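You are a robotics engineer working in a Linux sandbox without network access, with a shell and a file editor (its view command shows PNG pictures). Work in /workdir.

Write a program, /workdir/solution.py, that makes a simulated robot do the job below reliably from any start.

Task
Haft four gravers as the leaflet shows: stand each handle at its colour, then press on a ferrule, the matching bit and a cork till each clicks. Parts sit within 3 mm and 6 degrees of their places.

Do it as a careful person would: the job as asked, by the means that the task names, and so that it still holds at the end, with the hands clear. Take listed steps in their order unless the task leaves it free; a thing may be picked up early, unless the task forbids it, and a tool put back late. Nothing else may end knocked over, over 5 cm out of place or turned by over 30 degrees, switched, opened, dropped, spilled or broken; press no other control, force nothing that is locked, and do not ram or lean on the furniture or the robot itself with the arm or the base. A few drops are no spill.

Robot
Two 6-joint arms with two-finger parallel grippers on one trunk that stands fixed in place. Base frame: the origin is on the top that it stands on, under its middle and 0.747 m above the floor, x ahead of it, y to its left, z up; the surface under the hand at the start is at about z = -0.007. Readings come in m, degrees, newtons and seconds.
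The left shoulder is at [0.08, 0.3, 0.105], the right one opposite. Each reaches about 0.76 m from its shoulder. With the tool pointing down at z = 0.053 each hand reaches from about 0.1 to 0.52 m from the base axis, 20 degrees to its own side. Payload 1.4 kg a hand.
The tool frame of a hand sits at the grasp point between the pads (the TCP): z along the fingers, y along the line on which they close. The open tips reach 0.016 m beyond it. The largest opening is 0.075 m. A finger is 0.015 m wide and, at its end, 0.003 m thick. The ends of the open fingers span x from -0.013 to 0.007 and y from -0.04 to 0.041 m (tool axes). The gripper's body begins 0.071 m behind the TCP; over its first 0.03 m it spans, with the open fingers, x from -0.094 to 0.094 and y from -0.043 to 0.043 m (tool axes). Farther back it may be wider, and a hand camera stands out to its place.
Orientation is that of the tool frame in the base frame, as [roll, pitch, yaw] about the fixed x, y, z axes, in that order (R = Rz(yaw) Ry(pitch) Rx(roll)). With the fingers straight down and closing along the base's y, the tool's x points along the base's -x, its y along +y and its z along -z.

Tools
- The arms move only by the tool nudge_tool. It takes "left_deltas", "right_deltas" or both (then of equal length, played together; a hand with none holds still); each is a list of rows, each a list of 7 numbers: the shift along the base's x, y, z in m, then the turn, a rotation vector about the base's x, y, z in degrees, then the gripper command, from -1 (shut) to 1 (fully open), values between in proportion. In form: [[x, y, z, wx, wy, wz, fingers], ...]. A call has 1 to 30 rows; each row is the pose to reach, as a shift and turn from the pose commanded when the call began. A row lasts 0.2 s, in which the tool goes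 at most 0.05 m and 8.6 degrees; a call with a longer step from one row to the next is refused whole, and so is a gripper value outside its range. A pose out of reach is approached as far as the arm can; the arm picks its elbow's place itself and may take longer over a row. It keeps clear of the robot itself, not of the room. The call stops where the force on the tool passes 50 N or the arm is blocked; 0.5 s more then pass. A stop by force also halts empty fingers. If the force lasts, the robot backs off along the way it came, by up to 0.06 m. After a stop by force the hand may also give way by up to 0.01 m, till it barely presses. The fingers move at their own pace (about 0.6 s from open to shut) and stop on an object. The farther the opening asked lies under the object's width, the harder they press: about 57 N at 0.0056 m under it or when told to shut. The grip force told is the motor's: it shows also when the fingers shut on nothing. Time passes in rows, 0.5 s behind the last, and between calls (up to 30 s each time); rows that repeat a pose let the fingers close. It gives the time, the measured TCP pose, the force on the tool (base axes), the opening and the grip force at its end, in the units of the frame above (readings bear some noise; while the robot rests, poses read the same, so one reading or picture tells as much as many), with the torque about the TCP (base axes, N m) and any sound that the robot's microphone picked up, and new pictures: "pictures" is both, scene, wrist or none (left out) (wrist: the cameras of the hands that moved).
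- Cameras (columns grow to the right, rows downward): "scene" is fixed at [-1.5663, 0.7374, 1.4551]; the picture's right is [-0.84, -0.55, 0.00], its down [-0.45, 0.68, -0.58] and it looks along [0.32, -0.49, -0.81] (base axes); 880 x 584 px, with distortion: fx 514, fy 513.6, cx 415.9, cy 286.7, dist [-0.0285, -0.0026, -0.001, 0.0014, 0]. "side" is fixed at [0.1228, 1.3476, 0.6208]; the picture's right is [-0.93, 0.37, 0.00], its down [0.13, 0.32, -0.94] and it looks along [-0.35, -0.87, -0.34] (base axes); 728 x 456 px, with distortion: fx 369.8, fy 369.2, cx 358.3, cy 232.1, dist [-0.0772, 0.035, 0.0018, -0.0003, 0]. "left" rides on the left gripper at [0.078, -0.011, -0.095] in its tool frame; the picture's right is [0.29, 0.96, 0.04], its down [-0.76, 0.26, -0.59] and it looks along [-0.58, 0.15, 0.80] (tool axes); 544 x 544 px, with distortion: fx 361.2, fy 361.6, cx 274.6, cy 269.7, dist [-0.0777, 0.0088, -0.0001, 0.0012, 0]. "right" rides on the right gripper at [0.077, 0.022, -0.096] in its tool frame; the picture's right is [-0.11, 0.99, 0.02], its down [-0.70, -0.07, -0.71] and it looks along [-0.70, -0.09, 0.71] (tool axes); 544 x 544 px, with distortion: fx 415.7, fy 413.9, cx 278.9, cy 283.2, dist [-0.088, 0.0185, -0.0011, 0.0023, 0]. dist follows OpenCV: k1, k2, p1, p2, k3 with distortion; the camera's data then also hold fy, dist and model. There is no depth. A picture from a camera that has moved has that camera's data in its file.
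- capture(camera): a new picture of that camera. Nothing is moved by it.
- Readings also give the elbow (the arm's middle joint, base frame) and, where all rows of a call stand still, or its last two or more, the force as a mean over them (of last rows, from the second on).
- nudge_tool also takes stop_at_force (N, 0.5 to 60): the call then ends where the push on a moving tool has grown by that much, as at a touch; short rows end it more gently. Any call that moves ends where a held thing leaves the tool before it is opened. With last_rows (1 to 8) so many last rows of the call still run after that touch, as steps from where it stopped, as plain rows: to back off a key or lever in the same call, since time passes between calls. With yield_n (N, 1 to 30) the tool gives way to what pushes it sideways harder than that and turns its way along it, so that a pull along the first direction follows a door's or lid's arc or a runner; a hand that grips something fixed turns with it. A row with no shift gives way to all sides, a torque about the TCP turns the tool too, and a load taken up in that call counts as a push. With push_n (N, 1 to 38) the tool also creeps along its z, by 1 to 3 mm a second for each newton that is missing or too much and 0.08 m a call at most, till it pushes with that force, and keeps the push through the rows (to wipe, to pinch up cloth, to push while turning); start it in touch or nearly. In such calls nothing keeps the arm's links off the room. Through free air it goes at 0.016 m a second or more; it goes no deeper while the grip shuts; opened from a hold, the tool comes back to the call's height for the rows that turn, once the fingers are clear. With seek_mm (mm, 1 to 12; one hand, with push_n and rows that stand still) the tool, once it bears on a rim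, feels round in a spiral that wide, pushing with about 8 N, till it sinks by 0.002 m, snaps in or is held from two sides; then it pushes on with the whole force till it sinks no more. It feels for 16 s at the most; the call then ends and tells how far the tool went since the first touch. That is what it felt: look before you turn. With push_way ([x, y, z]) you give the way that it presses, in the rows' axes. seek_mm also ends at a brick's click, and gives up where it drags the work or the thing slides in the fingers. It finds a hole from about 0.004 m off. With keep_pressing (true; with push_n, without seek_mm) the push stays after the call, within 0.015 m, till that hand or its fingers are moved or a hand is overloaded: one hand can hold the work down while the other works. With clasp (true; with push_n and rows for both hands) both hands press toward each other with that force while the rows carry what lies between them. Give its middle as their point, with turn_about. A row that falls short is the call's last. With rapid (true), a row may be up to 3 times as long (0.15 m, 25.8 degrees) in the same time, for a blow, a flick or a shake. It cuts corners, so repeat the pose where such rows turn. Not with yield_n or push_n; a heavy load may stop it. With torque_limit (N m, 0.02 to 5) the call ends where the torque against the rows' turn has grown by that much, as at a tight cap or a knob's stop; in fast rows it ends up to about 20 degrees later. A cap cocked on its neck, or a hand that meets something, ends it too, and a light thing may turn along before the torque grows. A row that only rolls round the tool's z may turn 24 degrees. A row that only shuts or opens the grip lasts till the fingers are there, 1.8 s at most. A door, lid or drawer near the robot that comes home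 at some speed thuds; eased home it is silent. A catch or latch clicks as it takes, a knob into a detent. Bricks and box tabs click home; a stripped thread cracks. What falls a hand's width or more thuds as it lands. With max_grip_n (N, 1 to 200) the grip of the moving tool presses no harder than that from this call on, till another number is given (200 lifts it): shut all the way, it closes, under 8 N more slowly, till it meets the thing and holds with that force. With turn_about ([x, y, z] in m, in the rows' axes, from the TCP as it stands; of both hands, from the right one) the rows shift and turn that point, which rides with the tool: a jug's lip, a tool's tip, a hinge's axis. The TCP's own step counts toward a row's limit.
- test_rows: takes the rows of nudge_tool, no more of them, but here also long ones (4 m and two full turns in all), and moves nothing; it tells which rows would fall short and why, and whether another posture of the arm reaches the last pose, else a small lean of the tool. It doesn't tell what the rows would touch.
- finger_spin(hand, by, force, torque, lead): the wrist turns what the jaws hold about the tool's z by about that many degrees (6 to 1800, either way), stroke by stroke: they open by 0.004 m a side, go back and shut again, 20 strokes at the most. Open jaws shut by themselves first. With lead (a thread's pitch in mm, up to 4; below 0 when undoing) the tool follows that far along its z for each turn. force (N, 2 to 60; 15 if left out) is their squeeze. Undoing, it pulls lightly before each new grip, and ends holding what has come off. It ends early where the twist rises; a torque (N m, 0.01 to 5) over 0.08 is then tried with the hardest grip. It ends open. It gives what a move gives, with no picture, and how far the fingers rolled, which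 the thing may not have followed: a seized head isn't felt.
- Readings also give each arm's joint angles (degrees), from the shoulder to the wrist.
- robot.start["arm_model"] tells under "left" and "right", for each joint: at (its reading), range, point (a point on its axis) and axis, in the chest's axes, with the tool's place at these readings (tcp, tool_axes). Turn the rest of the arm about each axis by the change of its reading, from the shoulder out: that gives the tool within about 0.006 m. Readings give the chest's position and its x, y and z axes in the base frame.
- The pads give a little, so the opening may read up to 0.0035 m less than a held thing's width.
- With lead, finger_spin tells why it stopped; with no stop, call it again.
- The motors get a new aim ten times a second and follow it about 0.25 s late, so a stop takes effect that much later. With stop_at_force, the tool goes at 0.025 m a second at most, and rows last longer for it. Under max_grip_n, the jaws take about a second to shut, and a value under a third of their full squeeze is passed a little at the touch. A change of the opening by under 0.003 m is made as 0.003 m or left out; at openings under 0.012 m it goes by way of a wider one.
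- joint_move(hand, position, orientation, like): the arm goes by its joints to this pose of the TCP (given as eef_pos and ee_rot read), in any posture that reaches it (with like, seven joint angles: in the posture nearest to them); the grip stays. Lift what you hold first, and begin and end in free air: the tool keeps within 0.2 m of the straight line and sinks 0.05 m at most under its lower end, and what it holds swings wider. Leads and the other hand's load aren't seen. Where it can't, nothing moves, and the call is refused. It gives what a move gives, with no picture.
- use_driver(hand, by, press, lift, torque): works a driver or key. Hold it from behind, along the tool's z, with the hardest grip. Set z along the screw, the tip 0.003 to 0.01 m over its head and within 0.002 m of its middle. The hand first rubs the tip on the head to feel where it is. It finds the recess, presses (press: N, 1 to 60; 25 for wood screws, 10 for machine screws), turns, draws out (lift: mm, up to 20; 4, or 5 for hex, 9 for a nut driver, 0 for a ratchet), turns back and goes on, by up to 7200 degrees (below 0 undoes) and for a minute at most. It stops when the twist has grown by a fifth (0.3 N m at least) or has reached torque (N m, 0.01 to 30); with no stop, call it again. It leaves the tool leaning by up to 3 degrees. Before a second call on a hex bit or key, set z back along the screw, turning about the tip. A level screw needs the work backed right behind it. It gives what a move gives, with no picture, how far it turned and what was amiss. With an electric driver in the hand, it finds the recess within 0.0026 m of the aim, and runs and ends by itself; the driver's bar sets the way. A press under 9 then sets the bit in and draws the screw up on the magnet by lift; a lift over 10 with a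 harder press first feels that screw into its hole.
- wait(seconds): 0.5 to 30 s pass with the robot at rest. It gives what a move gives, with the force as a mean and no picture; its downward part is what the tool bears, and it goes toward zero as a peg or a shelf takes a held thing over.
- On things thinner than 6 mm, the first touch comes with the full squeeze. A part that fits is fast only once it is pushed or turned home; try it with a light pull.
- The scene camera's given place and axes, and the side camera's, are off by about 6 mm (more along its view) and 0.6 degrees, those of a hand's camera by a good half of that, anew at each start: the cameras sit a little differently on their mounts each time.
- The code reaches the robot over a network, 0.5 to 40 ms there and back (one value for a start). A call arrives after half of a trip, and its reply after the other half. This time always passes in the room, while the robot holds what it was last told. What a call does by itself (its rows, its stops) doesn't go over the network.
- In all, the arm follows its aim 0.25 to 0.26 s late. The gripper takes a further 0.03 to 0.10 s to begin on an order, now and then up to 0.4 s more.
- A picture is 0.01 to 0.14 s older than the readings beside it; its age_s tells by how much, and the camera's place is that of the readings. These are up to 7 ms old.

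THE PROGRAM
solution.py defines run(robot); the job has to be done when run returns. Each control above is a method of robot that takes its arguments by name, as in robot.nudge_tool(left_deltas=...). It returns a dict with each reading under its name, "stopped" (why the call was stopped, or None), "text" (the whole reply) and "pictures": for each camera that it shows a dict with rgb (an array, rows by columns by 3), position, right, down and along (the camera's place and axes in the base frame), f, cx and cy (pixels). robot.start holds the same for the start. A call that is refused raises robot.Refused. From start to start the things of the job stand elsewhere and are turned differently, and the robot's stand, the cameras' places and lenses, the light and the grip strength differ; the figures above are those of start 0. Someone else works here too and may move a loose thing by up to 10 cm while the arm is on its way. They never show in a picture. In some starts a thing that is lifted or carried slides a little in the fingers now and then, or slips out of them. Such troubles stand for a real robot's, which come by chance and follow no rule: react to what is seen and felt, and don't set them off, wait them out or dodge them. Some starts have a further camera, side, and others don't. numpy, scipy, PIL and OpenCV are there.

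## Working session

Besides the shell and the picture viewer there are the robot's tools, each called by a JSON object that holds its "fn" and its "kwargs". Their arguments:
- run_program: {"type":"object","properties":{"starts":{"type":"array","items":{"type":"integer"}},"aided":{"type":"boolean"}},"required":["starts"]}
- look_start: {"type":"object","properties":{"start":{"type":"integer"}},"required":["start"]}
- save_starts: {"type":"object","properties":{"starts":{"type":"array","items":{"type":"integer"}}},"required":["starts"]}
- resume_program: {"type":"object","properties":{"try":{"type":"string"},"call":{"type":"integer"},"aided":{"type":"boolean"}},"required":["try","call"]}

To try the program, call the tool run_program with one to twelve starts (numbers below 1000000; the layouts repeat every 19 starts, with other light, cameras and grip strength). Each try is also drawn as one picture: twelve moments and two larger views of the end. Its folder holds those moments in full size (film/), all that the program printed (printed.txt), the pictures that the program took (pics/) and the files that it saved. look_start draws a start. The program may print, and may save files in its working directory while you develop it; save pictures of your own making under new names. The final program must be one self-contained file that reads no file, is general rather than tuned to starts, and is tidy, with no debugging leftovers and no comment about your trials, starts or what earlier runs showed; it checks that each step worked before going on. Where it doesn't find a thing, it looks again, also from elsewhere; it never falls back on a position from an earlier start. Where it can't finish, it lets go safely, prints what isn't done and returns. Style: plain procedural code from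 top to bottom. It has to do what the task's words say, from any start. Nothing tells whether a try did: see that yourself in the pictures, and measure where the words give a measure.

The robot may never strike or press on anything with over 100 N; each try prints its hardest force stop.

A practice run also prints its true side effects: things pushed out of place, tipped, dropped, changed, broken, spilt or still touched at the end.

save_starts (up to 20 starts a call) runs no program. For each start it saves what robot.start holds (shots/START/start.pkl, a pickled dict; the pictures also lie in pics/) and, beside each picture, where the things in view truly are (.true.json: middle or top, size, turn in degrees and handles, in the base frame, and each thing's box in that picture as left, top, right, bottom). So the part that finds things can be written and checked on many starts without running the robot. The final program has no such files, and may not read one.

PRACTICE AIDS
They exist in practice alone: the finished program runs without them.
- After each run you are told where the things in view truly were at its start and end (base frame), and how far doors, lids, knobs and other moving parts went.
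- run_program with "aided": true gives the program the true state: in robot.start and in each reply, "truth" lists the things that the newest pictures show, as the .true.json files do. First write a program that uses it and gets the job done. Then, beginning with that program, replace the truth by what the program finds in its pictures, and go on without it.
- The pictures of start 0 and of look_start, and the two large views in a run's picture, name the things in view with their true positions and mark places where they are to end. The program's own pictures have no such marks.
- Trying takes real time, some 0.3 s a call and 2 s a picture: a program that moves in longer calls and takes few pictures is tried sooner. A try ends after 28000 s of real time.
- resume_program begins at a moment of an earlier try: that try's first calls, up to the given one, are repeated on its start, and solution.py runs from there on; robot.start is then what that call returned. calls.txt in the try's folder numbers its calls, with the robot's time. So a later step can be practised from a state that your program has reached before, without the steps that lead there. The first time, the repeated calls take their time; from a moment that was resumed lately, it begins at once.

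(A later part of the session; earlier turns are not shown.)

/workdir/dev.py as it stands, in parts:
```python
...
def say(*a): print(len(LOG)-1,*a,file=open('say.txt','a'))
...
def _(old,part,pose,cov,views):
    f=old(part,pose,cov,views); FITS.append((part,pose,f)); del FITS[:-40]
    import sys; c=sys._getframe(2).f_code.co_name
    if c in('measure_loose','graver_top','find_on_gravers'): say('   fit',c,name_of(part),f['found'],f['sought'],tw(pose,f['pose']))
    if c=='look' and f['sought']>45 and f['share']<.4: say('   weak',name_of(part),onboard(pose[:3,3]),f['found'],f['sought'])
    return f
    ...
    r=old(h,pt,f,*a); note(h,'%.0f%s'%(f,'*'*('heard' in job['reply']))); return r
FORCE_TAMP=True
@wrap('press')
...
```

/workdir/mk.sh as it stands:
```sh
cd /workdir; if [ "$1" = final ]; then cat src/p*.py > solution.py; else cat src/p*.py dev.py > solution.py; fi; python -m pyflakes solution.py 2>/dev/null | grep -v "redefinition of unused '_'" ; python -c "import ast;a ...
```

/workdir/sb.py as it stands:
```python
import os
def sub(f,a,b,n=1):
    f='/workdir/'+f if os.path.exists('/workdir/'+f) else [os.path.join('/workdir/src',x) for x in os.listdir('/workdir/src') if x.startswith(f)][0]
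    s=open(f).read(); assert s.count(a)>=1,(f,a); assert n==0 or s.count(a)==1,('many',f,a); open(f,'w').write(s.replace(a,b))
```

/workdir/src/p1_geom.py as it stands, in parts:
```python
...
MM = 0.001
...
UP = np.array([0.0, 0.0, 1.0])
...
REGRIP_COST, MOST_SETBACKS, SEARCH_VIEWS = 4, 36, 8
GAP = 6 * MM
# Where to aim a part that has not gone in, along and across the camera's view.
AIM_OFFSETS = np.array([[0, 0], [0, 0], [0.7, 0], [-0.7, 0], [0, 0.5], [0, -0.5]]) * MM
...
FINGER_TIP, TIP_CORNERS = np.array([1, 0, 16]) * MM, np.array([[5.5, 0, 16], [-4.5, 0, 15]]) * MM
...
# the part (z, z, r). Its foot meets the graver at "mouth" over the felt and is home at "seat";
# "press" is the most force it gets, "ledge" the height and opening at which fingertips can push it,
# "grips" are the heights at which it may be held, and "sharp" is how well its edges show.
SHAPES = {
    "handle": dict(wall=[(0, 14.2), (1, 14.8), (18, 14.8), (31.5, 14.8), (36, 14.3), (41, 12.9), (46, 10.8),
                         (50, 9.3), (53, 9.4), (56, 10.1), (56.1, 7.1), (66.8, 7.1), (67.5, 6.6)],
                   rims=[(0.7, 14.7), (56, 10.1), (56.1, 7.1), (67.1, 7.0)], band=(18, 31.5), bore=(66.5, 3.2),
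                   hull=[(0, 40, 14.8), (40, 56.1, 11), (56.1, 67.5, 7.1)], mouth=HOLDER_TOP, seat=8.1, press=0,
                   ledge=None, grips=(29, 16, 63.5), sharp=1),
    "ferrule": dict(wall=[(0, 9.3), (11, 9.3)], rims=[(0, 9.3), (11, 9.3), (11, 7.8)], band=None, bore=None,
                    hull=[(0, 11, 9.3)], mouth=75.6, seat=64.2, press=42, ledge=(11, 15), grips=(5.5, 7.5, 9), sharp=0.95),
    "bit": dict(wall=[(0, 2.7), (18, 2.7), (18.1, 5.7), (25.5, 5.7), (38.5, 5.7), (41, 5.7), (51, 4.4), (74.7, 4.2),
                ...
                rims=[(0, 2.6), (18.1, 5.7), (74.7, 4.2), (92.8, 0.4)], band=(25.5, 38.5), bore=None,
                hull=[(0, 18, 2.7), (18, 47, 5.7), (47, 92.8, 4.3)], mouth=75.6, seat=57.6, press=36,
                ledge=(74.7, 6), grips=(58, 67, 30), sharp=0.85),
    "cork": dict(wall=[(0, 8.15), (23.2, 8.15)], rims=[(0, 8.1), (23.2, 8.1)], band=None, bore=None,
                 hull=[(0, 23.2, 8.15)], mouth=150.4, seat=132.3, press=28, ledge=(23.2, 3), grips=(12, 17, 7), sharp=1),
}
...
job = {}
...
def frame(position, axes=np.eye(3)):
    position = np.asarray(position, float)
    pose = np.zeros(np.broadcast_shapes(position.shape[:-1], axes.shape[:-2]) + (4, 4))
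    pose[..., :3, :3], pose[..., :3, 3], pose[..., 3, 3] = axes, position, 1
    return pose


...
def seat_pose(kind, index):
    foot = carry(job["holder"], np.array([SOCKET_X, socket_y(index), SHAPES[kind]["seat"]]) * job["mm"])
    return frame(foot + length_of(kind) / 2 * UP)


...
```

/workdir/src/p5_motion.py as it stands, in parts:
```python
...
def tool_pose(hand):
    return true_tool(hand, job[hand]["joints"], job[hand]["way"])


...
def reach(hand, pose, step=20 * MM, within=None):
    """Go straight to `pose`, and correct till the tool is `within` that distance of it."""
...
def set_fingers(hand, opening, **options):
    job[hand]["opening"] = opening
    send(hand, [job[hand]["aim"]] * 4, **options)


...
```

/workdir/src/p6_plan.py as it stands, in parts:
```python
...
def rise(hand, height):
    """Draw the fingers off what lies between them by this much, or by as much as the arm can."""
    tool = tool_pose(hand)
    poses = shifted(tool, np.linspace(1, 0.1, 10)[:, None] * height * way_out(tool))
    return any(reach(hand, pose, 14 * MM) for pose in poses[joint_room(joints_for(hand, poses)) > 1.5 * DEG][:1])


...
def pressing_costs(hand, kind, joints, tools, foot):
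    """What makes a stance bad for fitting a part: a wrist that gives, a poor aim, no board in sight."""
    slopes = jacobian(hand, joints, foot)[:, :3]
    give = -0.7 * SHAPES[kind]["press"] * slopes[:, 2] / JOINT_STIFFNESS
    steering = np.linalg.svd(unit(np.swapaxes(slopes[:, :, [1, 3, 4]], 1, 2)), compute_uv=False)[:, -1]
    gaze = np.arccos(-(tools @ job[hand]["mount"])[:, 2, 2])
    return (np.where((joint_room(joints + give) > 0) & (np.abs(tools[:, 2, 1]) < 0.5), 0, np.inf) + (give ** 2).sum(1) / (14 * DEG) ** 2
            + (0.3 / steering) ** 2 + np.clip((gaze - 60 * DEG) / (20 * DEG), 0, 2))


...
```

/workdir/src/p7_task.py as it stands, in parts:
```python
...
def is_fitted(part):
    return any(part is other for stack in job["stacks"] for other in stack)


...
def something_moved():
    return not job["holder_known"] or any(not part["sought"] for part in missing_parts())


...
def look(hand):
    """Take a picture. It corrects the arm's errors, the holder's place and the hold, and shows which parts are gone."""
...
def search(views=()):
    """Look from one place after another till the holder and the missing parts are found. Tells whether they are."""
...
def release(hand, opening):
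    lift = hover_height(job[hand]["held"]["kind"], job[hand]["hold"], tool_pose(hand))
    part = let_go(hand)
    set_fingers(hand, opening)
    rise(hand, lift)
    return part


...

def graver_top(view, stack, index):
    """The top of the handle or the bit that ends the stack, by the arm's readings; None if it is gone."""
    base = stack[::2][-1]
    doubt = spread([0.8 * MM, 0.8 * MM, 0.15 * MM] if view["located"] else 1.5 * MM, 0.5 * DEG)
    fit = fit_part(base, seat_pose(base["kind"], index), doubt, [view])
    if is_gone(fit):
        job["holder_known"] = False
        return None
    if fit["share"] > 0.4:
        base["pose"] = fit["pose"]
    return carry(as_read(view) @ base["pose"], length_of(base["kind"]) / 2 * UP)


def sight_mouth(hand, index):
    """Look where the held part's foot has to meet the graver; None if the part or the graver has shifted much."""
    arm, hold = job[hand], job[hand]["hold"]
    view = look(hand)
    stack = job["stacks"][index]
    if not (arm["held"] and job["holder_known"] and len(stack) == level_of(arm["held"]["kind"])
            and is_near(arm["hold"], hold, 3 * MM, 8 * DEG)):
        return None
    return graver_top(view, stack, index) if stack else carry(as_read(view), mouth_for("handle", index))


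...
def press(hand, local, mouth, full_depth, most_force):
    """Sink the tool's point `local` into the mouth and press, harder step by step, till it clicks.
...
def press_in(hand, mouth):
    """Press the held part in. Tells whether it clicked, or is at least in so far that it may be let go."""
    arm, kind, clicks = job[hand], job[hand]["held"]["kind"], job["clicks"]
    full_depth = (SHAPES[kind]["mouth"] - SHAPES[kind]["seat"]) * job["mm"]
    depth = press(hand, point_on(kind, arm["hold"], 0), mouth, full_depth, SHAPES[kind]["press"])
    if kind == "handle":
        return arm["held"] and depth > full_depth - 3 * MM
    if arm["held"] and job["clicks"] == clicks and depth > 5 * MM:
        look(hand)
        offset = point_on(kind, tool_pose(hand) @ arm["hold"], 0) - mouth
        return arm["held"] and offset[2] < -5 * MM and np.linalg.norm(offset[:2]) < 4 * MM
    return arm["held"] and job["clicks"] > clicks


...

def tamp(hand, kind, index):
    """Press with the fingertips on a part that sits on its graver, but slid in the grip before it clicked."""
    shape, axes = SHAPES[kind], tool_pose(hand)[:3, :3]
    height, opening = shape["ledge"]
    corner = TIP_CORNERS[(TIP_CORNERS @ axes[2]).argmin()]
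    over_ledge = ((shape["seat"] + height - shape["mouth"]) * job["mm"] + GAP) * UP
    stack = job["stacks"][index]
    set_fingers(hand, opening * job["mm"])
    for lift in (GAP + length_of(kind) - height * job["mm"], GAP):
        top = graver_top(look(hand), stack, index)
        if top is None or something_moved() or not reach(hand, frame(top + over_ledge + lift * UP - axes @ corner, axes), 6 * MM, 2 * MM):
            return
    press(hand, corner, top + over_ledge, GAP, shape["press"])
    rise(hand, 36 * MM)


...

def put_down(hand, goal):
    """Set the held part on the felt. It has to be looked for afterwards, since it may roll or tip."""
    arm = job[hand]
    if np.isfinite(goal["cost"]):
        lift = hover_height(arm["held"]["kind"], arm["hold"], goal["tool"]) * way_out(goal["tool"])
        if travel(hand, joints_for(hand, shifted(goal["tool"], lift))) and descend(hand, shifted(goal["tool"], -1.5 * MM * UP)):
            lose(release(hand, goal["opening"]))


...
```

```bash
cd /workdir && cat > /tmp/e4.py <<'E'
import glob,re
for f in sorted(glob.glob('/workdir/runs/01[02]_*/say.txt')):
    out=[]
    for l in open(f):
        m=re.search(r' PICK (?:\w+ )?(handle|ferrule|bit|cork).* phi (\S+) .*\[ ?\S+ +(\S+) ?\] t',l)
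        if m: kind,phi,b=m[1],m[2],m[3]
        if (' HOME ' in l or ' 42:' in l) and kind!='handle':
            s=re.findall(r' (\d+)(\*?):\(\S+ \S+ (\S+)\|',l); k=[i for i,x in enumerate(s) if x[1]]
            F=int(s[k[0]][0]) if k else 99
            if F>=22: out.append('%s%d/%s/%s:%.1f'%(kind[0],F,phi,b,-float(s[-1][2])-dict(ferrule=11.4,bit=18,cork=18)[kind]))
    if out: print(f.split('start')[1][:-8],*out)
E
python /tmp/e4.py; grep -h " HOME" runs/012_start18/say.txt | sed -n '9,10p' | cut -c1-600;  grep -h " HOME" runs/012_start16/say.txt | sed -n '14p' | cut -c1-600
```

```text
1 f22/12/6.4:0.2 f26/12/6.4:4.3
3 f22/12/8.3:-0.3 f26/12/8.3:0.3 f26/24/6.4:-0.5 f22/-0/6.8:0.4
4 f22/12/7.3:-1.1 f22/12/7.3:-0.4 f22/12/7.3:-0.5 b22/24/18.9:-0.8
5 f22/12/6.3:0.7 f26/12/6.3:0.7 f26/12/6.3:0.2 f26/12/6.8:0.1 b22/36/19.5:-0.6
6 f22/12/7.:0.4 f26/24/6.5:0.2 f26/24/8.5:-0.3
7 f22/12/8.3:0.2 f26/12/6.9:0.0 f30/24/6.4:4.3 f26/36/6.9:3.4 c22/120/8.8:0.3
8 f22/12/7.2:0.9 f22/12/7.2:-0.8 f26/24/6.2:-0.9 f26/24/6.2:0.1
9 f22/12/7.2:0.9 f22/12/7.2:0.1 f22/12/7.2:0.3 f22/12/7.2:0.9
12 f26/12/7.1:0.3 f26/12/7.1:0.6 f30/24/6.6:0.2 f26/36/7.1:0.9 b26/60/15.2:0.0 b22/-36/18.7:0.1 b26/12/21.8:-0.1 b22/12/18.7:0.9
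15 f22/12/6.3:0.2 f22/12/6.3:1.0
16 f22/12/6.5:0.6 f22/24/6.5:0.4 b26/24/22.:0.5 c22/-48/8.:-1.3 c22/-48/8.:0.2 c22/84/14.:-0.6 c22/24/14.5:0.4
17 f22/12/8.5:-0.4 f22/12/6.5:0.0 f22/12/6.5:0.3 f26/24/6.5:0.6
18 b26/24/15.1:0.0 b26/12/16.1:0.1 b22/12/16.6:-1.5 b26/24/19.:0.7
29 f22/12/6.5:-0.1 f22/12/8.5:0.1 f22/12/7.:0.0
32 f26/12/7.2:-1.1 f26/24/6.3:2.0 f99/24/6.3:2.7 f99/12/6.3:2.5 f99/12/6.3:0.3 f26/12/7.2:1.1 f22/12/7.2:0.6
325  HOME tilt [0.1 0. ] trim:(0.8 -0.7 5.1|0) low:(-0.2 0.2 -4.9|0) 1:(0.2 -0.2 -6.4|5) 1:(0.5 -0.2 -6.9|5) 2:(0.0 0.2 -7.1|5) 3:(0.0 0.2 -7.7|6) 6:(-0.9 0.9 -9.1|5) 10:(-1.3 1.6 -13.2|8) 14:(-1.1 1.8 -15.4|14) 18:(-1.9 2.4 -16.4|18) 22:(-3.5 3.9 -18.4|20) 26*:(-5.1 5.2 -26.0|22) 10:(-0.3 1.5 -19.9|14) 3:(0.5 0.5 -18.7|7) 0:(0.7 0.1 -18.0|1)
359  HOME tilt [-0.7 -0.1] trim:(0.6 0.1 8.0|0) low:(-0.3 -1.1 -4.6|1) 1:(-0.0 -0.8 -6.1|7) 1:(-0.0 -0.8 -6.1|7) 2:(0.1 -1.0 -6.8|7) 3:(0.3 -0.8 -7.3|6) 6:(0.5 -1.0 -7.8|8) 10:(0.3 -1.2 -12.9|10) 14:(0.2 -1.3 -14.7|16) 18:(0.3 -1.3 -15.9|20) 22:(0.5 -1.6 -17.2|22) 26*:(-1.2 -3.4 -22.9|24) 10:(-0.2 -1.2 -20.5|15) 3:(-0.1 -1.0 -19.3|5) 0:(0.4 -0.5 -18.1|-1)
491  HOME tilt [-0.1 -0.1] trim:(-0.4 1.0 5.6|0) low:(0.4 -0.4 -2.4|-1) 1:(-0.5 1.8 -10.3|1) 1:(-1.0 1.6 -16.2|2) 2:(-0.4 0.4 -17.0|2) 3:(-0.5 -0.0 -17.3|4) 6:(-0.0 -1.0 -18.8|7) 10:(0.4 -1.9 -19.9|13) 14:(-0.4 -2.0 -21.0|16) 18:(-0.4 -2.8 -22.3|19) 22*:(-1.6 -0.9 -26.6|24) 9:(-0.3 -1.1 -22.0|13) 2:(1.1 -0.1 -19.4|6) 0:(1.4 0.5 -18.2|0)
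```

```bash
cd /workdir && cat > /tmp/ed.py <<'E'
import sys; sys.path.insert(0,'/workdir')
from sb import sub
s=open('/workdir/src/p7_task.py').read()
a=s.index('def tamp('); b=s.index('def put_down')
s=s[:a]+'''def tamp(hand, index):
    """Press with the fingertips on the rim of a ferrule that sits on its handle."""
    axes = tool_pose(hand)[:3, :3]
    corner = TIP_CORNERS[(TIP_CORNERS @ axes[2]).argmin()]
    set_fingers(hand, TAMP_OPENING * job["mm"])
    for _ in range(2):
        top = graver_top(look(hand), job["stacks"][index], index)
        if top is None or something_moved() or not reach(hand, frame(top + 2 * GAP * UP - axes @ corner, axes), 10 * MM, 2 * MM):
            return
    press(hand, corner, top + GAP * UP, GAP, MOST_FORCE)
    rise(hand, 36 * MM)


def leave_on_graver(hand, goal, clicks):
    """Let go of the part, see to it that it has clicked since that count, and check that it stays.

    A ferrule may slide in the grip before it clicks. It is then tamped, and failing that fitted anew.
    """
    part, index = release(hand, goal["opening"]), goal["index"]
    kind = part["kind"]
    part["pose"] = seat_pose(kind, index)
    for _ in range(3):
        if kind == "ferrule" and job["clicks"] == clicks and not something_moved():
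            tamp(hand, index)
    part["home"] = index if kind == "handle" or job["clicks"] > clicks else None
    if part["pose"] is not None and (part["home"] == index or kind != "ferrule"):
        job["stacks"][index].append(part)
    look(hand)
    return is_fitted(part)


'''+s[b:]
open('/workdir/src/p7_task.py','w').write(s)
sub('p7','full_depth, SHAPES[kind]["press"])','full_depth, 0 if kind == "handle" else MOST_FORCE)')
sub('p7','''def graver_top(view, stack, index):
    """The top of the handle or the bit that ends the stack, by the arm's readings; None if it is gone."""
    base = stack[::2][-1]
''','''def top_of(base, index, view):
    """The top of this graver's handle or bit by the arm's readings; None if the view shows that it is gone."""
''')
sub('p7','graver_top(view, stack, index) if stack','top_of(stack[::2][-1], index, view) if stack')
sub('p7','''    axes = tool_pose(hand)[:3, :3]
    corner''','''    handle, axes = job["stacks"][index][0], tool_pose(hand)[:3, :3]
    corner''')
sub('p7','graver_top(look(hand), job["stacks"][index], index)','top_of(handle, index, look(hand))')
sub('p1','''# "press" is the most force it gets, "ledge" the height and opening at which fingertips can push it,
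# "grips" are the heights at which it may be held, and "sharp" is how well its edges show.''','''# "press" is the force it may need, "grips" are the heights at which it may be held, and "sharp" is
# how well its edges show.''')
sub('p1','ledge=None, ','')
sub('p1','press=42, ledge=(11, 15), ','press=29, ')
sub('p1','ledge=(74.7, 6), ','')
sub('p1','press=36','press=25')
sub('p1','press=28, ledge=(23.2, 3), ','press=20, ')
sub('p6','give = -0.7 * SHAPES','give = -SHAPES')
sub('p1','GAP = 6 * MM\n','GAP, MOST_FORCE, TAMP_OPENING = 6 * MM, 42, 15\n')
sub('dev.py','FORCE_TAMP=True','FORCE_TAMP=False')
sub('dev.py',"'graver_top'","'top_of'")
E
python /tmp/ed.py; sh mk.sh; cat st.py
```

```text
2000 solution.py
import sys,glob,re
for d in sorted(glob.glob('/workdir/runs/%s_*'%sys.argv[1]),key=lambda d:int(d.split('start')[-1])):
    try: T=open(d+'/say.txt').read()
    except: print(d,'no log'); continue
    c=lambda k:T.count(k); end=[l for l in T.split('\n') if ' END ' in l]
    jam={}; kind=''
    for l in T.split('\n'):
        m=re.search(r' PICK (?:\w+ )?(handle|ferrule|bit|cork)',l)
        if m: kind=m[1][0]
        if ' JAM ' in l: jam[kind]=jam.get(kind,0)+1
    print(d.split('start')[-1].rjust(6),end[0] if end else '-',' '.join('%s:%d'%(n,c(k)) for n,k in (('CRASH','CRASH'),('REFUSED','REFUSED'),('hole','HOLE'),('pickfail','PICK FAILED'),('lose','LOSE'),('down','goal None'),('early','EARLY'),('thud','thud'),('slip','left the tool'),('stop','stopped in'),('oor','out of reach'),('noroute','NO ROUTE'),('noplan','NO PLAN'),('reachf','REACH FAILED'),('hlost','HOLDER LOST')) if c(k)),'jam',jam)
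```

{"fn": "run_program", "kwargs": {"starts": [37,51,49,35,20,21,22,23,24,25,26,27]}}

```text
start 37: the program ran to its end; ended at 1110 s after 591 calls; force stops 0; side effects: none; picture: runs/015_start37/film.png
truly, at the start (base frame, m): red banded handle middle [0.281, 0.217, 0.035], turned -76.0 degrees; blue banded handle middle [0.132, 0.147, 0.024], turned -110.0 degrees; green banded handle middle [0.22, 0.143, 0.035], turned 123.0 degrees; yellow banded handle middle [0.341, 0.193, 0.035], turned -23.0 degrees; red banded bit middle [0.27, -0.173, 0.05], turned -13.0 degrees; cork guard middle [0.311, 0.162, 0.01], turned 138.0 degrees; brass ferrule middle [0.222, 0.035, 0.008], turned -76.0 degrees; blue banded bit middle [0.321, -0.161, 0.05], turned 6.0 degrees; cork guard middle [0.372, 0.072, 0.014], turned -76.0 degrees; brass ferrule middle [0.234, -0.015, 0.008], turned -76.0 degrees; green banded bit middle [0.371, -0.149, 0.05], turned -96.0 degrees; cork guard middle [0.415, 0.063, -0.001], turned 24.0 degrees; brass ferrule middle [0.246, -0.065, 0.008], turned -76.0 degrees; yellow banded bit middle [0.421, -0.136, 0.05], turned -119.0 degrees; cork guard middle [0.416, -0.174, 0.01], turned 116.0 degrees; iron hafting holder middle [0.301, 0.028, 0.015], turned -76.0 degrees
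truly, at the end (base frame, m): red banded handle middle [0.287, 0.104, 0.043], turned -92.0 degrees; blue banded handle middle [0.299, 0.055, 0.043], turned -125.0 degrees; green banded handle middle [0.312, 0.004, 0.043], turned 138.0 degrees; yellow banded handle middle [0.324, -0.047, 0.043], turned -129.0 degrees; brass ferrule middle [0.287, 0.104, 0.07], turned -46.0 degrees; red banded bit middle [0.287, 0.104, 0.104], turned -43.0 degrees; cork guard middle [0.287, 0.104, 0.144], turned 58.0 degrees; brass ferrule middle [0.299, 0.054, 0.07], turned -45.0 degrees; blue banded bit middle [0.3, 0.054, 0.104], turned 8.0 degrees; cork guard middle [0.324, -0.047, 0.144], turned -166.0 degrees; cork guard middle [0.312, 0.004, 0.144], turned 21.0 degrees; brass ferrule middle [0.324, -0.047, 0.07], turned -61.0 degrees; yellow banded bit middle [0.324, -0.047, 0.104], turned -104.0 degrees; cork guard middle [0.3, 0.053, 0.144], turned 180.0 degrees; iron hafting holder middle [0.301, 0.028, 0.015], turned -76.0 degrees; graver parts board middle [0.301, 0.028, 0.007], turned -76.0 degrees
All four gravers are hafted.

start 51: the program ran to its end; ended at 1420 s after 830 calls; force stops 0; side effects: none; picture: runs/015_start51/film.png
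truly, at the start (base frame, m): red banded handle middle [0.337, 0.072, 0.043], turned -97.0 degrees; blue banded handle middle [0.284, 0.047, 0.043], turned -53.0 degrees; green banded handle middle [0.388, 0.066, 0.043], turned -97.0 degrees; yellow banded handle middle [0.232, 0.063, 0.043], turned 111.0 degrees; red banded bit middle [0.187, -0.284, 0.058], turned 99.0 degrees; cork guard middle [0.324, 0.031, 0.018], turned 156.0 degrees; brass ferrule middle [0.217, -0.074, 0.016], turned -97.0 degrees; blue banded bit middle [0.34, -0.303, 0.058], turned -97.0 degrees; cork guard middle [0.365, 0.035, 0.018], turned 169.0 degrees; brass ferrule middle [0.21, -0.125, 0.016], turned -97.0 degrees; green banded bit middle [0.289, -0.297, 0.058], turned 77.0 degrees; cork guard middle [0.39, -0.238, 0.012], turned -29.0 degrees; yellow banded bit middle [0.238, -0.29, 0.058], turned 52.0 degrees; cork guard middle [0.429, -0.222, 0.008], turned -155.0 degrees; graver leaflet middle [0.56, -0.144, 0.132], turned -97.0 degrees; graver parts board middle [0.288, -0.109, 0.015], turned -97.0 degrees
truly, at the end (base frame, m): red banded handle middle [0.302, -0.033, 0.051], turned -142.0 degrees; blue banded handle middle [0.296, -0.084, 0.051], turned -68.0 degrees; green banded handle middle [0.289, -0.134, 0.051], turned -127.0 degrees; yellow banded handle middle [0.282, -0.185, 0.051], turned 96.0 degrees; red banded bit middle [0.302, -0.033, 0.111], turned 175.0 degrees; cork guard middle [0.296, -0.084, 0.151], turned 165.0 degrees; cork guard middle [0.282, -0.185, 0.151], turned 85.0 degrees; brass ferrule middle [0.282, -0.185, 0.078], turned -142.0 degrees; green banded bit middle [0.289, -0.134, 0.111], turned 106.0 degrees; yellow banded bit middle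 [0.282, -0.185, 0.111], turned 98.0 degrees; cork guard middle [0.289, -0.134, 0.151], turned 160.0 degrees; graver parts board middle [0.288, -0.109, 0.015], turned -97.0 degrees; iron hafting holder middle [0.288, -0.109, 0.023], turned -97.0 degrees; graver leaflet middle [0.56, -0.144, 0.132], turned -97.0 degrees; label feeder middle [0.351, 0.256, -0.221], turned -97.0 degrees; red bell box middle [0.471, 0.291, -0.221], turned -97.0 degrees
All four gravers are hafted.

start 49: the program ran to its end; ended at 1025 s after 561 calls; force stops 0; side effects: none; picture: runs/015_start49/film.png
truly, at the start (base frame, m): red banded handle middle [0.272, 0.222, 0.045], turned -94.0 degrees; blue banded handle middle [0.165, 0.229, 0.045], turned -94.0 degrees; green banded handle middle [0.324, 0.173, 0.045], turned 174.0 degrees; yellow banded handle middle [0.219, 0.226, 0.045], turned -94.0 degrees; red banded bit middle [0.194, -0.163, 0.061], turned -127.0 degrees; cork guard middle [0.242, 0.178, 0.019], turned -71.0 degrees; blue banded bit middle [0.301, -0.17, 0.061], turned -94.0 degrees; green banded bit middle [0.14, -0.16, 0.061], turned -94.0 degrees; brass ferrule middle [0.15, -0.046, 0.017], turned -94.0 degrees; yellow banded bit middle [0.247, -0.166, 0.061], turned -94.0 degrees; cork guard middle [0.367, -0.172, 0.008], turned -96.0 degrees; graver leaflet middle [0.514, 0.087, 0.132], turned -95.0 degrees; iron hafting holder middle [0.233, 0.03, 0.024], turned -94.0 degrees; graver parts board middle [0.233, 0.03, 0.016], turned -94.0 degrees; teal lamp box middle [0.383, 0.341, -0.228], turned -94.0 degrees; red bell box middle [0.39, 0.44, -0.221], turned -94.0 degrees
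truly, at the end (base frame, m): red banded handle middle [0.243, 0.11, 0.053], turned -124.0 degrees; blue banded handle middle [0.239, 0.056, 0.053], turned -111.0 degrees; green banded handle middle [0.236, 0.003, 0.053], turned 160.0 degrees; yellow banded handle middle [0.233, -0.051, 0.053], turned -134.0 degrees; red banded bit middle [0.243, 0.11, 0.116], turned -50.0 degrees; cork guard middle [0.239, 0.056, 0.157], turned 164.0 degrees; blue banded bit middle [0.239, 0.056, 0.116], turned -5.0 degrees; cork guard middle [0.243, 0.11, 0.157], turned 75.0 degrees; green banded bit middle [0.236, 0.002, 0.116], turned -19.0 degrees; cork guard middle [0.233, -0.051, 0.157], turned -74.0 degrees; yellow banded bit middle [0.233, -0.051, 0.116], turned -48.0 degrees; cork guard middle [0.236, 0.002, 0.157], turned -161.0 degrees; iron hafting holder middle [0.233, 0.03, 0.024], turned -94.0 degrees; label feeder middle [0.273, 0.398, -0.221], turned -94.0 degrees; graver leaflet middle [0.514, 0.087, 0.132], turned -95.0 degrees; graver parts board middle [0.233, 0.03, 0.016], turned -94.0 degrees
All four gravers are hafted.

start 35: the program ran to its end; ended at 1306 s after 673 calls; force stops 0; side effects: none; picture: runs/015_start35/film.png
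truly, at the start (base frame, m): red banded handle middle [0.37, 0.211, 0.037], turned -93.0 degrees; blue banded handle middle [0.318, 0.157, 0.037], turned -49.0 degrees; green banded handle middle [0.423, 0.209, 0.037], turned -93.0 degrees; yellow banded handle middle [0.273, 0.162, 0.037], turned 122.0 degrees; red banded bit middle [0.299, -0.173, 0.053], turned -93.0 degrees; cork guard middle [0.388, 0.169, 0.011], turned -26.0 degrees; blue banded bit middle [0.353, -0.176, 0.053], turned 65.0 degrees; cork guard middle [0.443, 0.159, 0.011], turned -69.0 degrees; green banded bit middle [0.406, -0.178, 0.053], turned 99.0 degrees; cork guard middle [0.463, -0.031, 0.003], turned 0.0 degrees; yellow banded bit middle [0.246, -0.171, 0.053], turned 43.0 degrees; cork guard middle [0.458, -0.17, 0.0], turned -112.0 degrees; iron hafting holder middle [0.335, 0.019, 0.016], turned -93.0 degrees; graver parts board middle [0.335, 0.019, 0.008], turned -93.0 degrees; graver leaflet middle [0.601, -0.014, 0.124], turned -90.0 degrees
truly, at the end (base frame, m): red banded handle middle [0.343, 0.098, 0.045], turned -108.0 degrees; blue banded handle middle [0.34, 0.045, 0.045], turned -79.0 degrees; green banded handle middle [0.338, -0.008, 0.045], turned -122.0 degrees; yellow banded handle middle [0.335, -0.061, 0.045], turned 92.0 degrees; red banded bit middle [0.343, 0.098, 0.108], turned -120.0 degrees; cork guard middle [0.338, -0.008, 0.15], turned 180.0 degrees; brass ferrule middle [0.335, -0.061, 0.073], turned -152.0 degrees; blue banded bit middle [0.34, 0.045, 0.108], turned 21.0 degrees; cork guard middle [0.343, 0.098, 0.149], turned 68.0 degrees; brass ferrule middle [0.34, 0.045, 0.073], turned -47.0 degrees; green banded bit middle [0.338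, -0.008, 0.109], turned 159.0 degrees; cork guard middle [0.341, 0.045, 0.149], turned -113.0 degrees; brass ferrule middle [0.338, -0.008, 0.073], turned -77.0 degrees; yellow banded bit middle [0.336, -0.062, 0.108], turned 43.0 degrees; cork guard middle [0.336, -0.062, 0.149], turned -9.0 degrees; iron hafting holder middle [0.335, 0.019, 0.016], turned -93.0 degrees
All four gravers are hafted.

start 20: the program ran to its end; ended at 1332 s after 822 calls; force stops 0; side effects: none; picture: runs/015_start20/film.png
truly, at the start (base frame, m): red banded handle middle [0.295, 0.151, 0.041], turned -77.0 degrees; blue banded handle middle [0.238, 0.072, 0.041], turned 100.0 degrees; green banded handle middle [0.346, 0.163, 0.041], turned -77.0 degrees; yellow banded handle middle [0.244, 0.139, 0.041], turned -77.0 degrees; brass ferrule middle [0.195, 0.047, 0.014], turned -57.0 degrees; red banded bit middle [0.328, -0.23, 0.056], turned -77.0 degrees; cork guard middle [0.405, 0.115, 0.005], turned 13.0 degrees; blue banded bit middle [0.43, -0.207, 0.056], turned -77.0 degrees; cork guard middle [0.29, 0.1, 0.016], turned 96.0 degrees; green banded bit middle [0.278, -0.241, 0.056], turned 8.0 degrees; cork guard middle [0.486, -0.264, 0.005], turned -28.0 degrees; yellow banded bit middle [0.383, -0.24, 0.054], turned 74.0 degrees; graver parts board middle [0.312, -0.039, 0.012], turned -77.0 degrees; iron hafting holder middle [0.312, -0.039, 0.02], turned -77.0 degrees; graver leaflet middle [0.569, -0.031, 0.129], turned -77.0 degrees; red bell box middle [0.345, 0.399, -0.224], turned -77.0 degrees
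truly, at the end (base frame, m): red banded handle middle [0.299, 0.037, 0.049], turned 85.0 degrees; blue banded handle middle [0.31, -0.013, 0.049], turned 56.0 degrees; green banded handle middle [0.322, -0.065, 0.049], turned -107.0 degrees; yellow banded handle middle [0.334, -0.115, 0.049], turned -108.0 degrees; brass ferrule middle [0.31, -0.013, 0.076], turned -69.0 degrees; red banded bit middle [0.299, 0.037, 0.11], turned -79.0 degrees; cork guard middle [0.322, -0.065, 0.15], turned 59.0 degrees; brass ferrule middle [0.334, -0.115, 0.076], turned -77.0 degrees; blue banded bit middle [0.31, -0.013, 0.11], turned -47.0 degrees; cork guard middle [0.334, -0.115, 0.15], turned 121.0 degrees; brass ferrule middle [0.322, -0.065, 0.076], turned -62.0 degrees; green banded bit middle [0.322, -0.065, 0.11], turned 53.0 degrees; cork guard middle [0.31, -0.013, 0.15], turned 164.0 degrees; brass ferrule middle [0.299, 0.037, 0.076], turned -109.0 degrees; yellow banded bit middle [0.334, -0.115, 0.11], turned 89.0 degrees; cork guard middle [0.299, 0.037, 0.15], turned 89.0 degrees
truly, parts that move: brown carton left bottom flap turns from 90 (shut) to 0 (open) degrees: 0 at the start, 0 to 0 on the way, 0 at the end
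All four gravers are hafted.

start 21: the program ran to its end; ended at 973 s after 599 calls; force stops 0; side effects: none; picture: runs/015_start21/film.png
truly, at the start (base frame, m): red banded handle middle [0.344, 0.122, 0.04], turned 41.0 degrees; blue banded handle middle [0.199, 0.195, 0.04], turned -86.0 degrees; green banded handle middle [0.351, 0.206, 0.04], turned -86.0 degrees; yellow banded handle middle [0.25, 0.199, 0.04], turned -86.0 degrees; red banded bit middle [0.276, -0.17, 0.054], turned 13.0 degrees; cork guard middle [0.284, 0.159, 0.015], turned 116.0 degrees; blue banded bit middle [0.33, -0.19, 0.052], turned -46.0 degrees; cork guard middle [0.192, 0.137, 0.015], turned 113.0 degrees; green banded bit middle [0.225, -0.174, 0.054], turned 34.0 degrees; cork guard middle [0.369, -0.004, 0.018], turned -86.0 degrees; yellow banded bit middle [0.378, -0.163, 0.054], turned 137.0 degrees; cork guard middle [0.439, -0.024, 0.004], turned 71.0 degrees; iron hafting holder middle [0.288, 0.016, 0.019], turned -86.0 degrees; graver leaflet middle [0.565, -0.025, 0.129], turned -85.0 degrees; graver parts board middle [0.288, 0.016, 0.011], turned -86.0 degrees; red tape gun middle [0.381, -0.363, -0.233], turned -1.0 degrees
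truly, at the end (base frame, m): red banded handle middle [0.287, 0.093, 0.047], turned 26.0 degrees; blue banded handle middle [0.291, 0.042, 0.047], turned -146.0 degrees; green banded handle middle [0.295, -0.009, 0.047], turned -114.0 degrees; yellow banded handle middle [0.298, -0.059, 0.047], turned -116.0 degrees; brass ferrule middle [0.291, 0.042, 0.074], turned -57.0 degrees; red banded bit middle [0.287, 0.093, 0.107], turned -16.0 degrees; cork guard middle [0.292, 0.042, 0.146], turned -162.0 degrees; blue banded bit middle [0.291, 0.042, 0.107], turned -1.0 degrees; cork guard middle [0.287, 0.093, 0.146], turned 76.0 degrees; brass ferrule middle [0.298, -0.059, 0.074], turned -71.0 degrees; green banded bit middle [0.295, -0.009, 0.107], turned 19.0 degrees; cork guard middle [0.299, -0.059, 0.146], turned -88.0 degrees; brass ferrule middle [0.295, -0.009, 0.074], turned -69.0 degrees; yellow banded bit middle [0.299, -0.059, 0.107], turned 107.0 degrees; cork guard middle [0.295, -0.009, 0.146], turned 164.0 degrees; iron hafting holder middle [0.288, 0.016, 0.019], turned -86.0 degrees
All four gravers are hafted.

start 22: the program ran to its end; ended at 1197 s after 705 calls; force stops 0; side effects: none; picture: runs/015_start22/film.png
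truly, at the start (base frame, m): red banded handle middle [0.273, 0.117, 0.04], turned -87.0 degrees; blue banded handle middle [0.168, 0.111, 0.04], turned -87.0 degrees; green banded handle middle [0.355, 0.079, 0.04], turned 19.0 degrees; yellow banded handle middle [0.22, 0.114, 0.04], turned -87.0 degrees; brass ferrule middle [0.143, 0.041, 0.012], turned 172.0 degrees; red banded bit middle [0.242, -0.266, 0.055], turned -32.0 degrees; cork guard middle [0.334, 0.009, 0.018], turned -87.0 degrees; brass ferrule middle [0.18, -0.052, 0.012], turned -87.0 degrees; blue banded bit middle [0.347, -0.26, 0.055], turned -87.0 degrees; cork guard middle [0.272, 0.069, 0.015], turned 74.0 degrees; brass ferrule middle [0.183, -0.105, 0.012], turned -87.0 degrees; green banded bit middle [0.295, -0.263, 0.055], turned -35.0 degrees; cork guard middle [0.392, -0.126, 0.004], turned -3.0 degrees; brass ferrule middle [0.186, -0.157, 0.012], turned -87.0 degrees; yellow banded bit middle [0.167, -0.268, 0.053], turned 159.0 degrees; cork guard middle [0.363, -0.066, 0.015], turned -175.0 degrees
truly, at the end (base frame, m): red banded handle middle [0.259, 0.004, 0.048], turned -102.0 degrees; blue banded handle middle [0.261, -0.047, 0.048], turned -86.0 degrees; green banded handle middle [0.265, -0.1, 0.048], turned 0.0 degrees; yellow banded handle middle [0.267, -0.152, 0.048], turned -101.0 degrees; brass ferrule middle [0.259, 0.004, 0.075], turned -172.0 degrees; red banded bit middle [0.259, 0.004, 0.11], turned 29.0 degrees; cork guard middle [0.259, 0.004, 0.15], turned -71.0 degrees; brass ferrule middle [0.261, -0.047, 0.075], turned -71.0 degrees; blue banded bit middle [0.261, -0.047, 0.11], turned 4.0 degrees; cork guard middle [0.264, -0.1, 0.15], turned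 -156.0 degrees; brass ferrule middle [0.264, -0.1, 0.075], turned -46.0 degrees; green banded bit middle [0.264, -0.1, 0.11], turned -2.0 degrees; cork guard middle [0.267, -0.152, 0.15], turned -82.0 degrees; brass ferrule middle [0.267, -0.152, 0.075], turned -13.0 degrees; yellow banded bit middle [0.267, -0.152, 0.11], turned -139.0 degrees; cork guard middle [0.261, -0.047, 0.15], turned 143.0 degrees
All four gravers are hafted.

start 23: the program ran to its end; ended at 1444 s after 791 calls; force stops 0; side effects: none; picture: runs/015_start23/film.png
truly, at the start (base frame, m): red banded handle middle [0.242, 0.2, 0.038], turned 156.0 degrees; blue banded handle middle [0.348, 0.2, 0.038], turned -101.0 degrees; green banded handle middle [0.425, 0.344, 0.007], turned -31.0 degrees; yellow banded handle middle [0.299, 0.249, 0.038], turned -101.0 degrees; red banded bit middle [0.278, -0.148, 0.052], turned 1.0 degrees; cork guard middle [0.382, 0.121, 0.016], turned -101.0 degrees; blue banded bit middle [0.328, -0.139, 0.053], turned -101.0 degrees; cork guard middle [0.371, 0.07, 0.016], turned -101.0 degrees; green banded bit middle [0.176, -0.109, 0.053], turned -156.0 degrees; yellow banded bit middle [0.226, -0.119, 0.053], turned -89.0 degrees; graver leaflet middle [0.542, -0.095, 0.126], turned -101.0 degrees; iron hafting holder middle [0.288, 0.06, 0.017], turned -101.0 degrees; graver parts board middle [0.288, 0.06, 0.009], turned -101.0 degrees; label feeder middle [0.376, 0.42, -0.227], turned -101.0 degrees; red bell box middle [0.497, 0.447, -0.227], turned -101.0 degrees; order board middle [0.443, 0.407, -0.27], turned -101.0 degrees
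truly, at the end (base frame, m): red banded handle middle [0.309, 0.135, 0.045], turned 156.0 degrees; blue banded handle middle [0.299, 0.085, 0.045], turned -130.0 degrees; green banded handle middle [0.288, 0.034, 0.045], turned -48.0 degrees; yellow banded handle middle [0.279, -0.016, 0.045], turned -150.0 degrees; red banded bit middle [0.309, 0.135, 0.106], turned 75.0 degrees; cork guard middle [0.309, 0.135, 0.146], turned -59.0 degrees; blue banded bit middle [0.299, 0.085, 0.106], turned -72.0 degrees; cork guard middle [0.299, 0.085, 0.146], turned -39.0 degrees; green banded bit middle [0.288, 0.034, 0.106], turned -161.0 degrees; cork guard middle [0.279, -0.016, 0.146], turned -103.0 degrees; yellow banded bit middle [0.279, -0.016, 0.106], turned -81.0 degrees; cork guard middle [0.288, 0.034, 0.146], turned 164.0 degrees; iron hafting holder middle [0.289, 0.061, 0.017], turned -101.0 degrees; graver parts board middle [0.289, 0.06, 0.009], turned -101.0 degrees; graver leaflet middle [0.542, -0.095, 0.126], turned -101.0 degrees; label feeder middle [0.376, 0.42, -0.227], turned -101.0 degrees
All four gravers are hafted.

start 24: the program ran to its end; ended at 933 s after 555 calls; force stops 0; side effects: none; picture: runs/015_start24/film.png
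truly, at the start (base frame, m): red banded handle middle [0.361, 0.185, 0.035], turned -96.0 degrees; blue banded handle middle [0.258, 0.195, 0.035], turned -96.0 degrees; green banded handle middle [0.386, 0.127, 0.035], turned 59.0 degrees; yellow banded handle middle [0.31, 0.19, 0.035], turned -96.0 degrees; cork guard middle [0.404, 0.069, 0.013], turned -96.0 degrees; blue banded bit middle [0.375, -0.196, 0.05], turned 153.0 degrees; cork guard middle [0.399, 0.017, 0.013], turned -96.0 degrees; cork guard middle [0.361, -0.259, -0.002], turned -37.0 degrees; yellow banded bit middle [0.323, -0.21, 0.049], turned -30.0 degrees; cork guard middle [0.427, -0.233, -0.002], turned -87.0 degrees; graver parts board middle [0.316, 0.0, 0.006], turned -96.0 degrees; iron hafting holder middle [0.316, 0.0, 0.014], turned -96.0 degrees; label feeder middle [0.37, 0.366, -0.23], turned -96.0 degrees; graver leaflet middle [0.59, 0.002, 0.123], turned -90.0 degrees; red bell box middle [0.488, 0.404, -0.23], turned -96.0 degrees; order board middle [0.439, 0.359, -0.274], turned -96.0 degrees
truly, at the end (base frame, m): red banded handle middle [0.329, 0.076, 0.042], turned -126.0 degrees; blue banded handle middle [0.323, 0.025, 0.042], turned -127.0 degrees; green banded handle middle [0.318, -0.027, 0.042], turned 46.0 degrees; yellow banded handle middle [0.313, -0.078, 0.042], turned -128.0 degrees; brass ferrule middle [0.323, 0.025, 0.069], turned -179.0 degrees; red banded bit middle [0.329, 0.076, 0.103], turned -172.0 degrees; cork guard middle [0.329, 0.076, 0.143], turned -96.0 degrees; brass ferrule middle [0.318, -0.027, 0.069], turned -62.0 degrees; blue banded bit middle [0.323, 0.025, 0.103], turned 114.0 degrees; cork guard middle [0.323, 0.025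, 0.143], turned -109.0 degrees; green banded bit middle [0.318, -0.027, 0.103], turned -56.0 degrees; cork guard middle [0.314, -0.078, 0.143], turned 163.0 degrees; brass ferrule middle [0.313, -0.078, 0.069], turned -102.0 degrees; yellow banded bit middle [0.313, -0.078, 0.103], turned 87.0 degrees; cork guard middle [0.318, -0.026, 0.143], turned 162.0 degrees; iron hafting holder middle [0.317, 0.0, 0.014], turned -96.0 degrees
All four gravers are hafted.

start 25: the program ran to its end; ended at 1329 s after 788 calls; force stops 0; side effects: none; picture: runs/015_start25/film.png
truly, at the start (base frame, m): red banded handle middle [0.288, 0.12, 0.039], turned -84.0 degrees; blue banded handle middle [0.253, 0.067, 0.039], turned 13.0 degrees; green banded handle middle [0.364, 0.091, 0.039], turned 159.0 degrees; yellow banded handle middle [0.19, 0.067, 0.039], turned -136.0 degrees; red banded bit middle [0.33, -0.261, 0.054], turned 107.0 degrees; cork guard middle [0.355, 0.014, 0.017], turned -84.0 degrees; blue banded bit middle [0.277, -0.267, 0.054], turned -98.0 degrees; green banded bit middle [0.382, -0.255, 0.054], turned 137.0 degrees; cork guard middle [0.424, -0.154, 0.002], turned -38.0 degrees; yellow banded bit middle [0.225, -0.272, 0.054], turned -128.0 degrees; graver leaflet middle [0.552, -0.088, 0.126], turned -82.0 degrees; graver parts board middle [0.283, -0.073, 0.009], turned -84.0 degrees; iron hafting holder middle [0.283, -0.073, 0.018], turned -84.0 degrees; address label middle [0.232, 0.293, -0.189], turned -84.0 degrees; red bell box middle [0.366, 0.358, -0.227], turned -84.0 degrees; purple incense box middle [0.456, 0.318, -0.246], turned -84.0 degrees
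truly, at the end (base frame, m): red banded handle middle [0.28, 0.005, 0.046], turned -103.0 degrees; blue banded handle middle [0.285, -0.047, 0.046], turned -17.0 degrees; green banded handle middle [0.291, -0.1, 0.046], turned 130.0 degrees; yellow banded handle middle [0.296, -0.152, 0.046], turned -135.0 degrees; red banded bit middle [0.28, 0.005, 0.109], turned -5.0 degrees; cork guard middle [0.28, 0.005, 0.149], turned -112.0 degrees; brass ferrule middle [0.28, 0.005, 0.074], turned -76.0 degrees; blue banded bit middle [0.285, -0.047, 0.108], turned -55.0 degrees; cork guard middle [0.285, -0.047, 0.149], turned -98.0 degrees; green banded bit middle [0.291, -0.099, 0.109], turned -180.0 degrees; cork guard middle [0.291, -0.098, 0.149], turned -176.0 degrees; graver parts board middle [0.283, -0.073, 0.009], turned -84.0 degrees; iron hafting holder middle [0.283, -0.074, 0.018], turned -84.0 degrees; address label middle [0.232, 0.293, -0.189], turned -84.0 degrees; label feeder middle [0.258, 0.296, -0.227], turned -84.0 degrees; red bell box middle [0.366, 0.358, -0.227], turned -84.0 degrees
truly, parts that move: brown carton left bottom flap turns from 90 (shut) to 0 (open) degrees: 0 at the start, 0 to 0 on the way, 0 at the end
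All four gravers are hafted.

start 26: the program ran to its end; ended at 763 s after 269 calls; force stops 0; side effects: hg handle yellow is still touched; picture: runs/015_start26/film.png
truly, at the start (base frame, m): red banded handle middle [0.298, 0.14, 0.039], turned -76.0 degrees; blue banded handle middle [0.228, 0.083, 0.039], turned 9.0 degrees; green banded handle middle [0.349, 0.153, 0.039], turned -76.0 degrees; yellow banded handle middle [0.247, 0.127, 0.039], turned -76.0 degrees; red banded bit middle [0.342, -0.24, 0.054], turned -76.0 degrees; cork guard middle [0.378, 0.114, 0.013], turned 173.0 degrees; blue banded bit middle [0.443, -0.215, 0.054], turned -38.0 degrees; cork guard middle [0.332, 0.097, 0.013], turned -122.0 degrees; green banded bit middle [0.291, -0.253, 0.054], turned -137.0 degrees; cork guard middle [0.479, -0.177, 0.002], turned -155.0 degrees; yellow banded bit middle [0.392, -0.228, 0.054], turned 15.0 degrees; cork guard middle [0.471, -0.015, 0.002], turned 109.0 degrees; graver parts board middle [0.32, -0.05, 0.01], turned -76.0 degrees; iron hafting holder middle [0.32, -0.05, 0.018], turned -76.0 degrees; graver leaflet middle [0.594, 0.027, 0.127], turned -74.0 degrees; red bell box middle [0.342, 0.389, -0.226], turned -76.0 degrees
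truly, at the end (base frame, m): red banded handle middle [0.305, 0.027, 0.046], turned -120.0 degrees; blue banded handle middle [0.317, -0.023, 0.046], turned 24.0 degrees; green banded handle middle [0.331, -0.074, 0.046], turned -106.0 degrees; yellow banded handle middle [0.261, 0.377, 0.121], turned -1.0 degrees; brass ferrule middle [0.227, 0.007, 0.011], turned -76.0 degrees; red banded bit middle [0.342, -0.24, 0.054], turned -76.0 degrees; cork guard middle [0.377, 0.112, 0.013], turned -105.0 degrees; brass ferrule middle [0.24, -0.044, 0.011], turned -76.0 degrees; blue banded bit middle [0.443, -0.215, 0.054], turned -38.0 degrees; cork guard middle [0.33, 0.097, 0.013], turned 165.0 degrees; brass ferrule middle [0.253, -0.094, 0.011], turned -76.0 degrees; green banded bit middle [0.291, -0.253, 0.054], turned -137.0 degrees; cork guard middle [0.479, -0.177, 0.002], turned -155.0 degrees; brass ferrule middle [0.266, -0.145, 0.011], turned -76.0 degrees; yellow banded bit middle [0.392, -0.228, 0.054], turned 15.0 degrees; cork guard middle [0.471, -0.015, 0.002], turned 109.0 degrees
Not home: yellow handle, ferrule, ferrule, ferrule, ferrule, red bit, blue bit, green bit, yellow bit, cork, cork, cork, cork

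start 27: the program ran to its end; ended at 1315 s after 796 calls; force stops 0; side effects: none; picture: runs/015_start27/film.png
truly, at the start (base frame, m): red banded handle middle [0.356, 0.17, 0.042], turned -90.0 degrees; blue banded handle middle [0.2, 0.143, 0.031], turned -67.0 degrees; green banded handle middle [0.407, 0.17, 0.042], turned -90.0 degrees; yellow banded handle middle [0.305, 0.17, 0.042], turned -90.0 degrees; brass ferrule middle [0.257, 0.091, 0.015], turned 6.0 degrees; red banded bit middle [0.408, -0.201, 0.057], turned 35.0 degrees; cork guard middle [0.415, 0.132, 0.018], turned 98.0 degrees; brass ferrule middle [0.257, 0.01, 0.015], turned -90.0 degrees; blue banded bit middle [0.255, -0.201, 0.057], turned -137.0 degrees; cork guard middle [0.391, 0.1, 0.018], turned 178.0 degrees; brass ferrule middle [0.257, -0.041, 0.015], turned -90.0 degrees; green banded bit middle [0.357, -0.201, 0.057], turned -160.0 degrees; cork guard middle [0.458, -0.044, 0.006], turned 84.0 degrees; brass ferrule middle [0.257, -0.092, 0.015], turned -90.0 degrees; yellow banded bit middle [0.306, -0.201, 0.057], turned 169.0 degrees; cork guard middle [0.471, -0.208, 0.006], turned 139.0 degrees
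truly, at the end (base frame, m): red banded handle middle [0.336, 0.061, 0.049], turned -119.0 degrees; blue banded handle middle [0.336, 0.01, 0.049], turned -97.0 degrees; green banded handle middle [0.337, -0.041, 0.049], turned -119.0 degrees; yellow banded handle middle [0.337, -0.092, 0.049], turned -119.0 degrees; red banded bit middle [0.336, 0.061, 0.11], turned 64.0 degrees; cork guard middle [0.337, -0.092, 0.149], turned 137.0 degrees; blue banded bit middle [0.337, 0.01, 0.11], turned -123.0 degrees; cork guard middle [0.337, 0.009, 0.149], turned 62.0 degrees; brass ferrule middle [0.337, -0.041, 0.076], turned -120.0 degrees; green banded bit middle [0.337, -0.041, 0.11], turned -130.0 degrees; cork guard middle [0.336, 0.061, 0.149], turned 164.0 degrees; brass ferrule middle [0.337, -0.092, 0.076], turned -133.0 degrees; yellow banded bit middle [0.337, -0.092, 0.11], turned -174.0 degrees; cork guard middle [0.337, -0.041, 0.149], turned 177.0 degrees; graver parts board middle [0.331, -0.016, 0.014], turned -90.0 degrees; iron hafting holder middle [0.332, -0.016, 0.022], turned -90.0 degrees
All four gravers are hafted.
```

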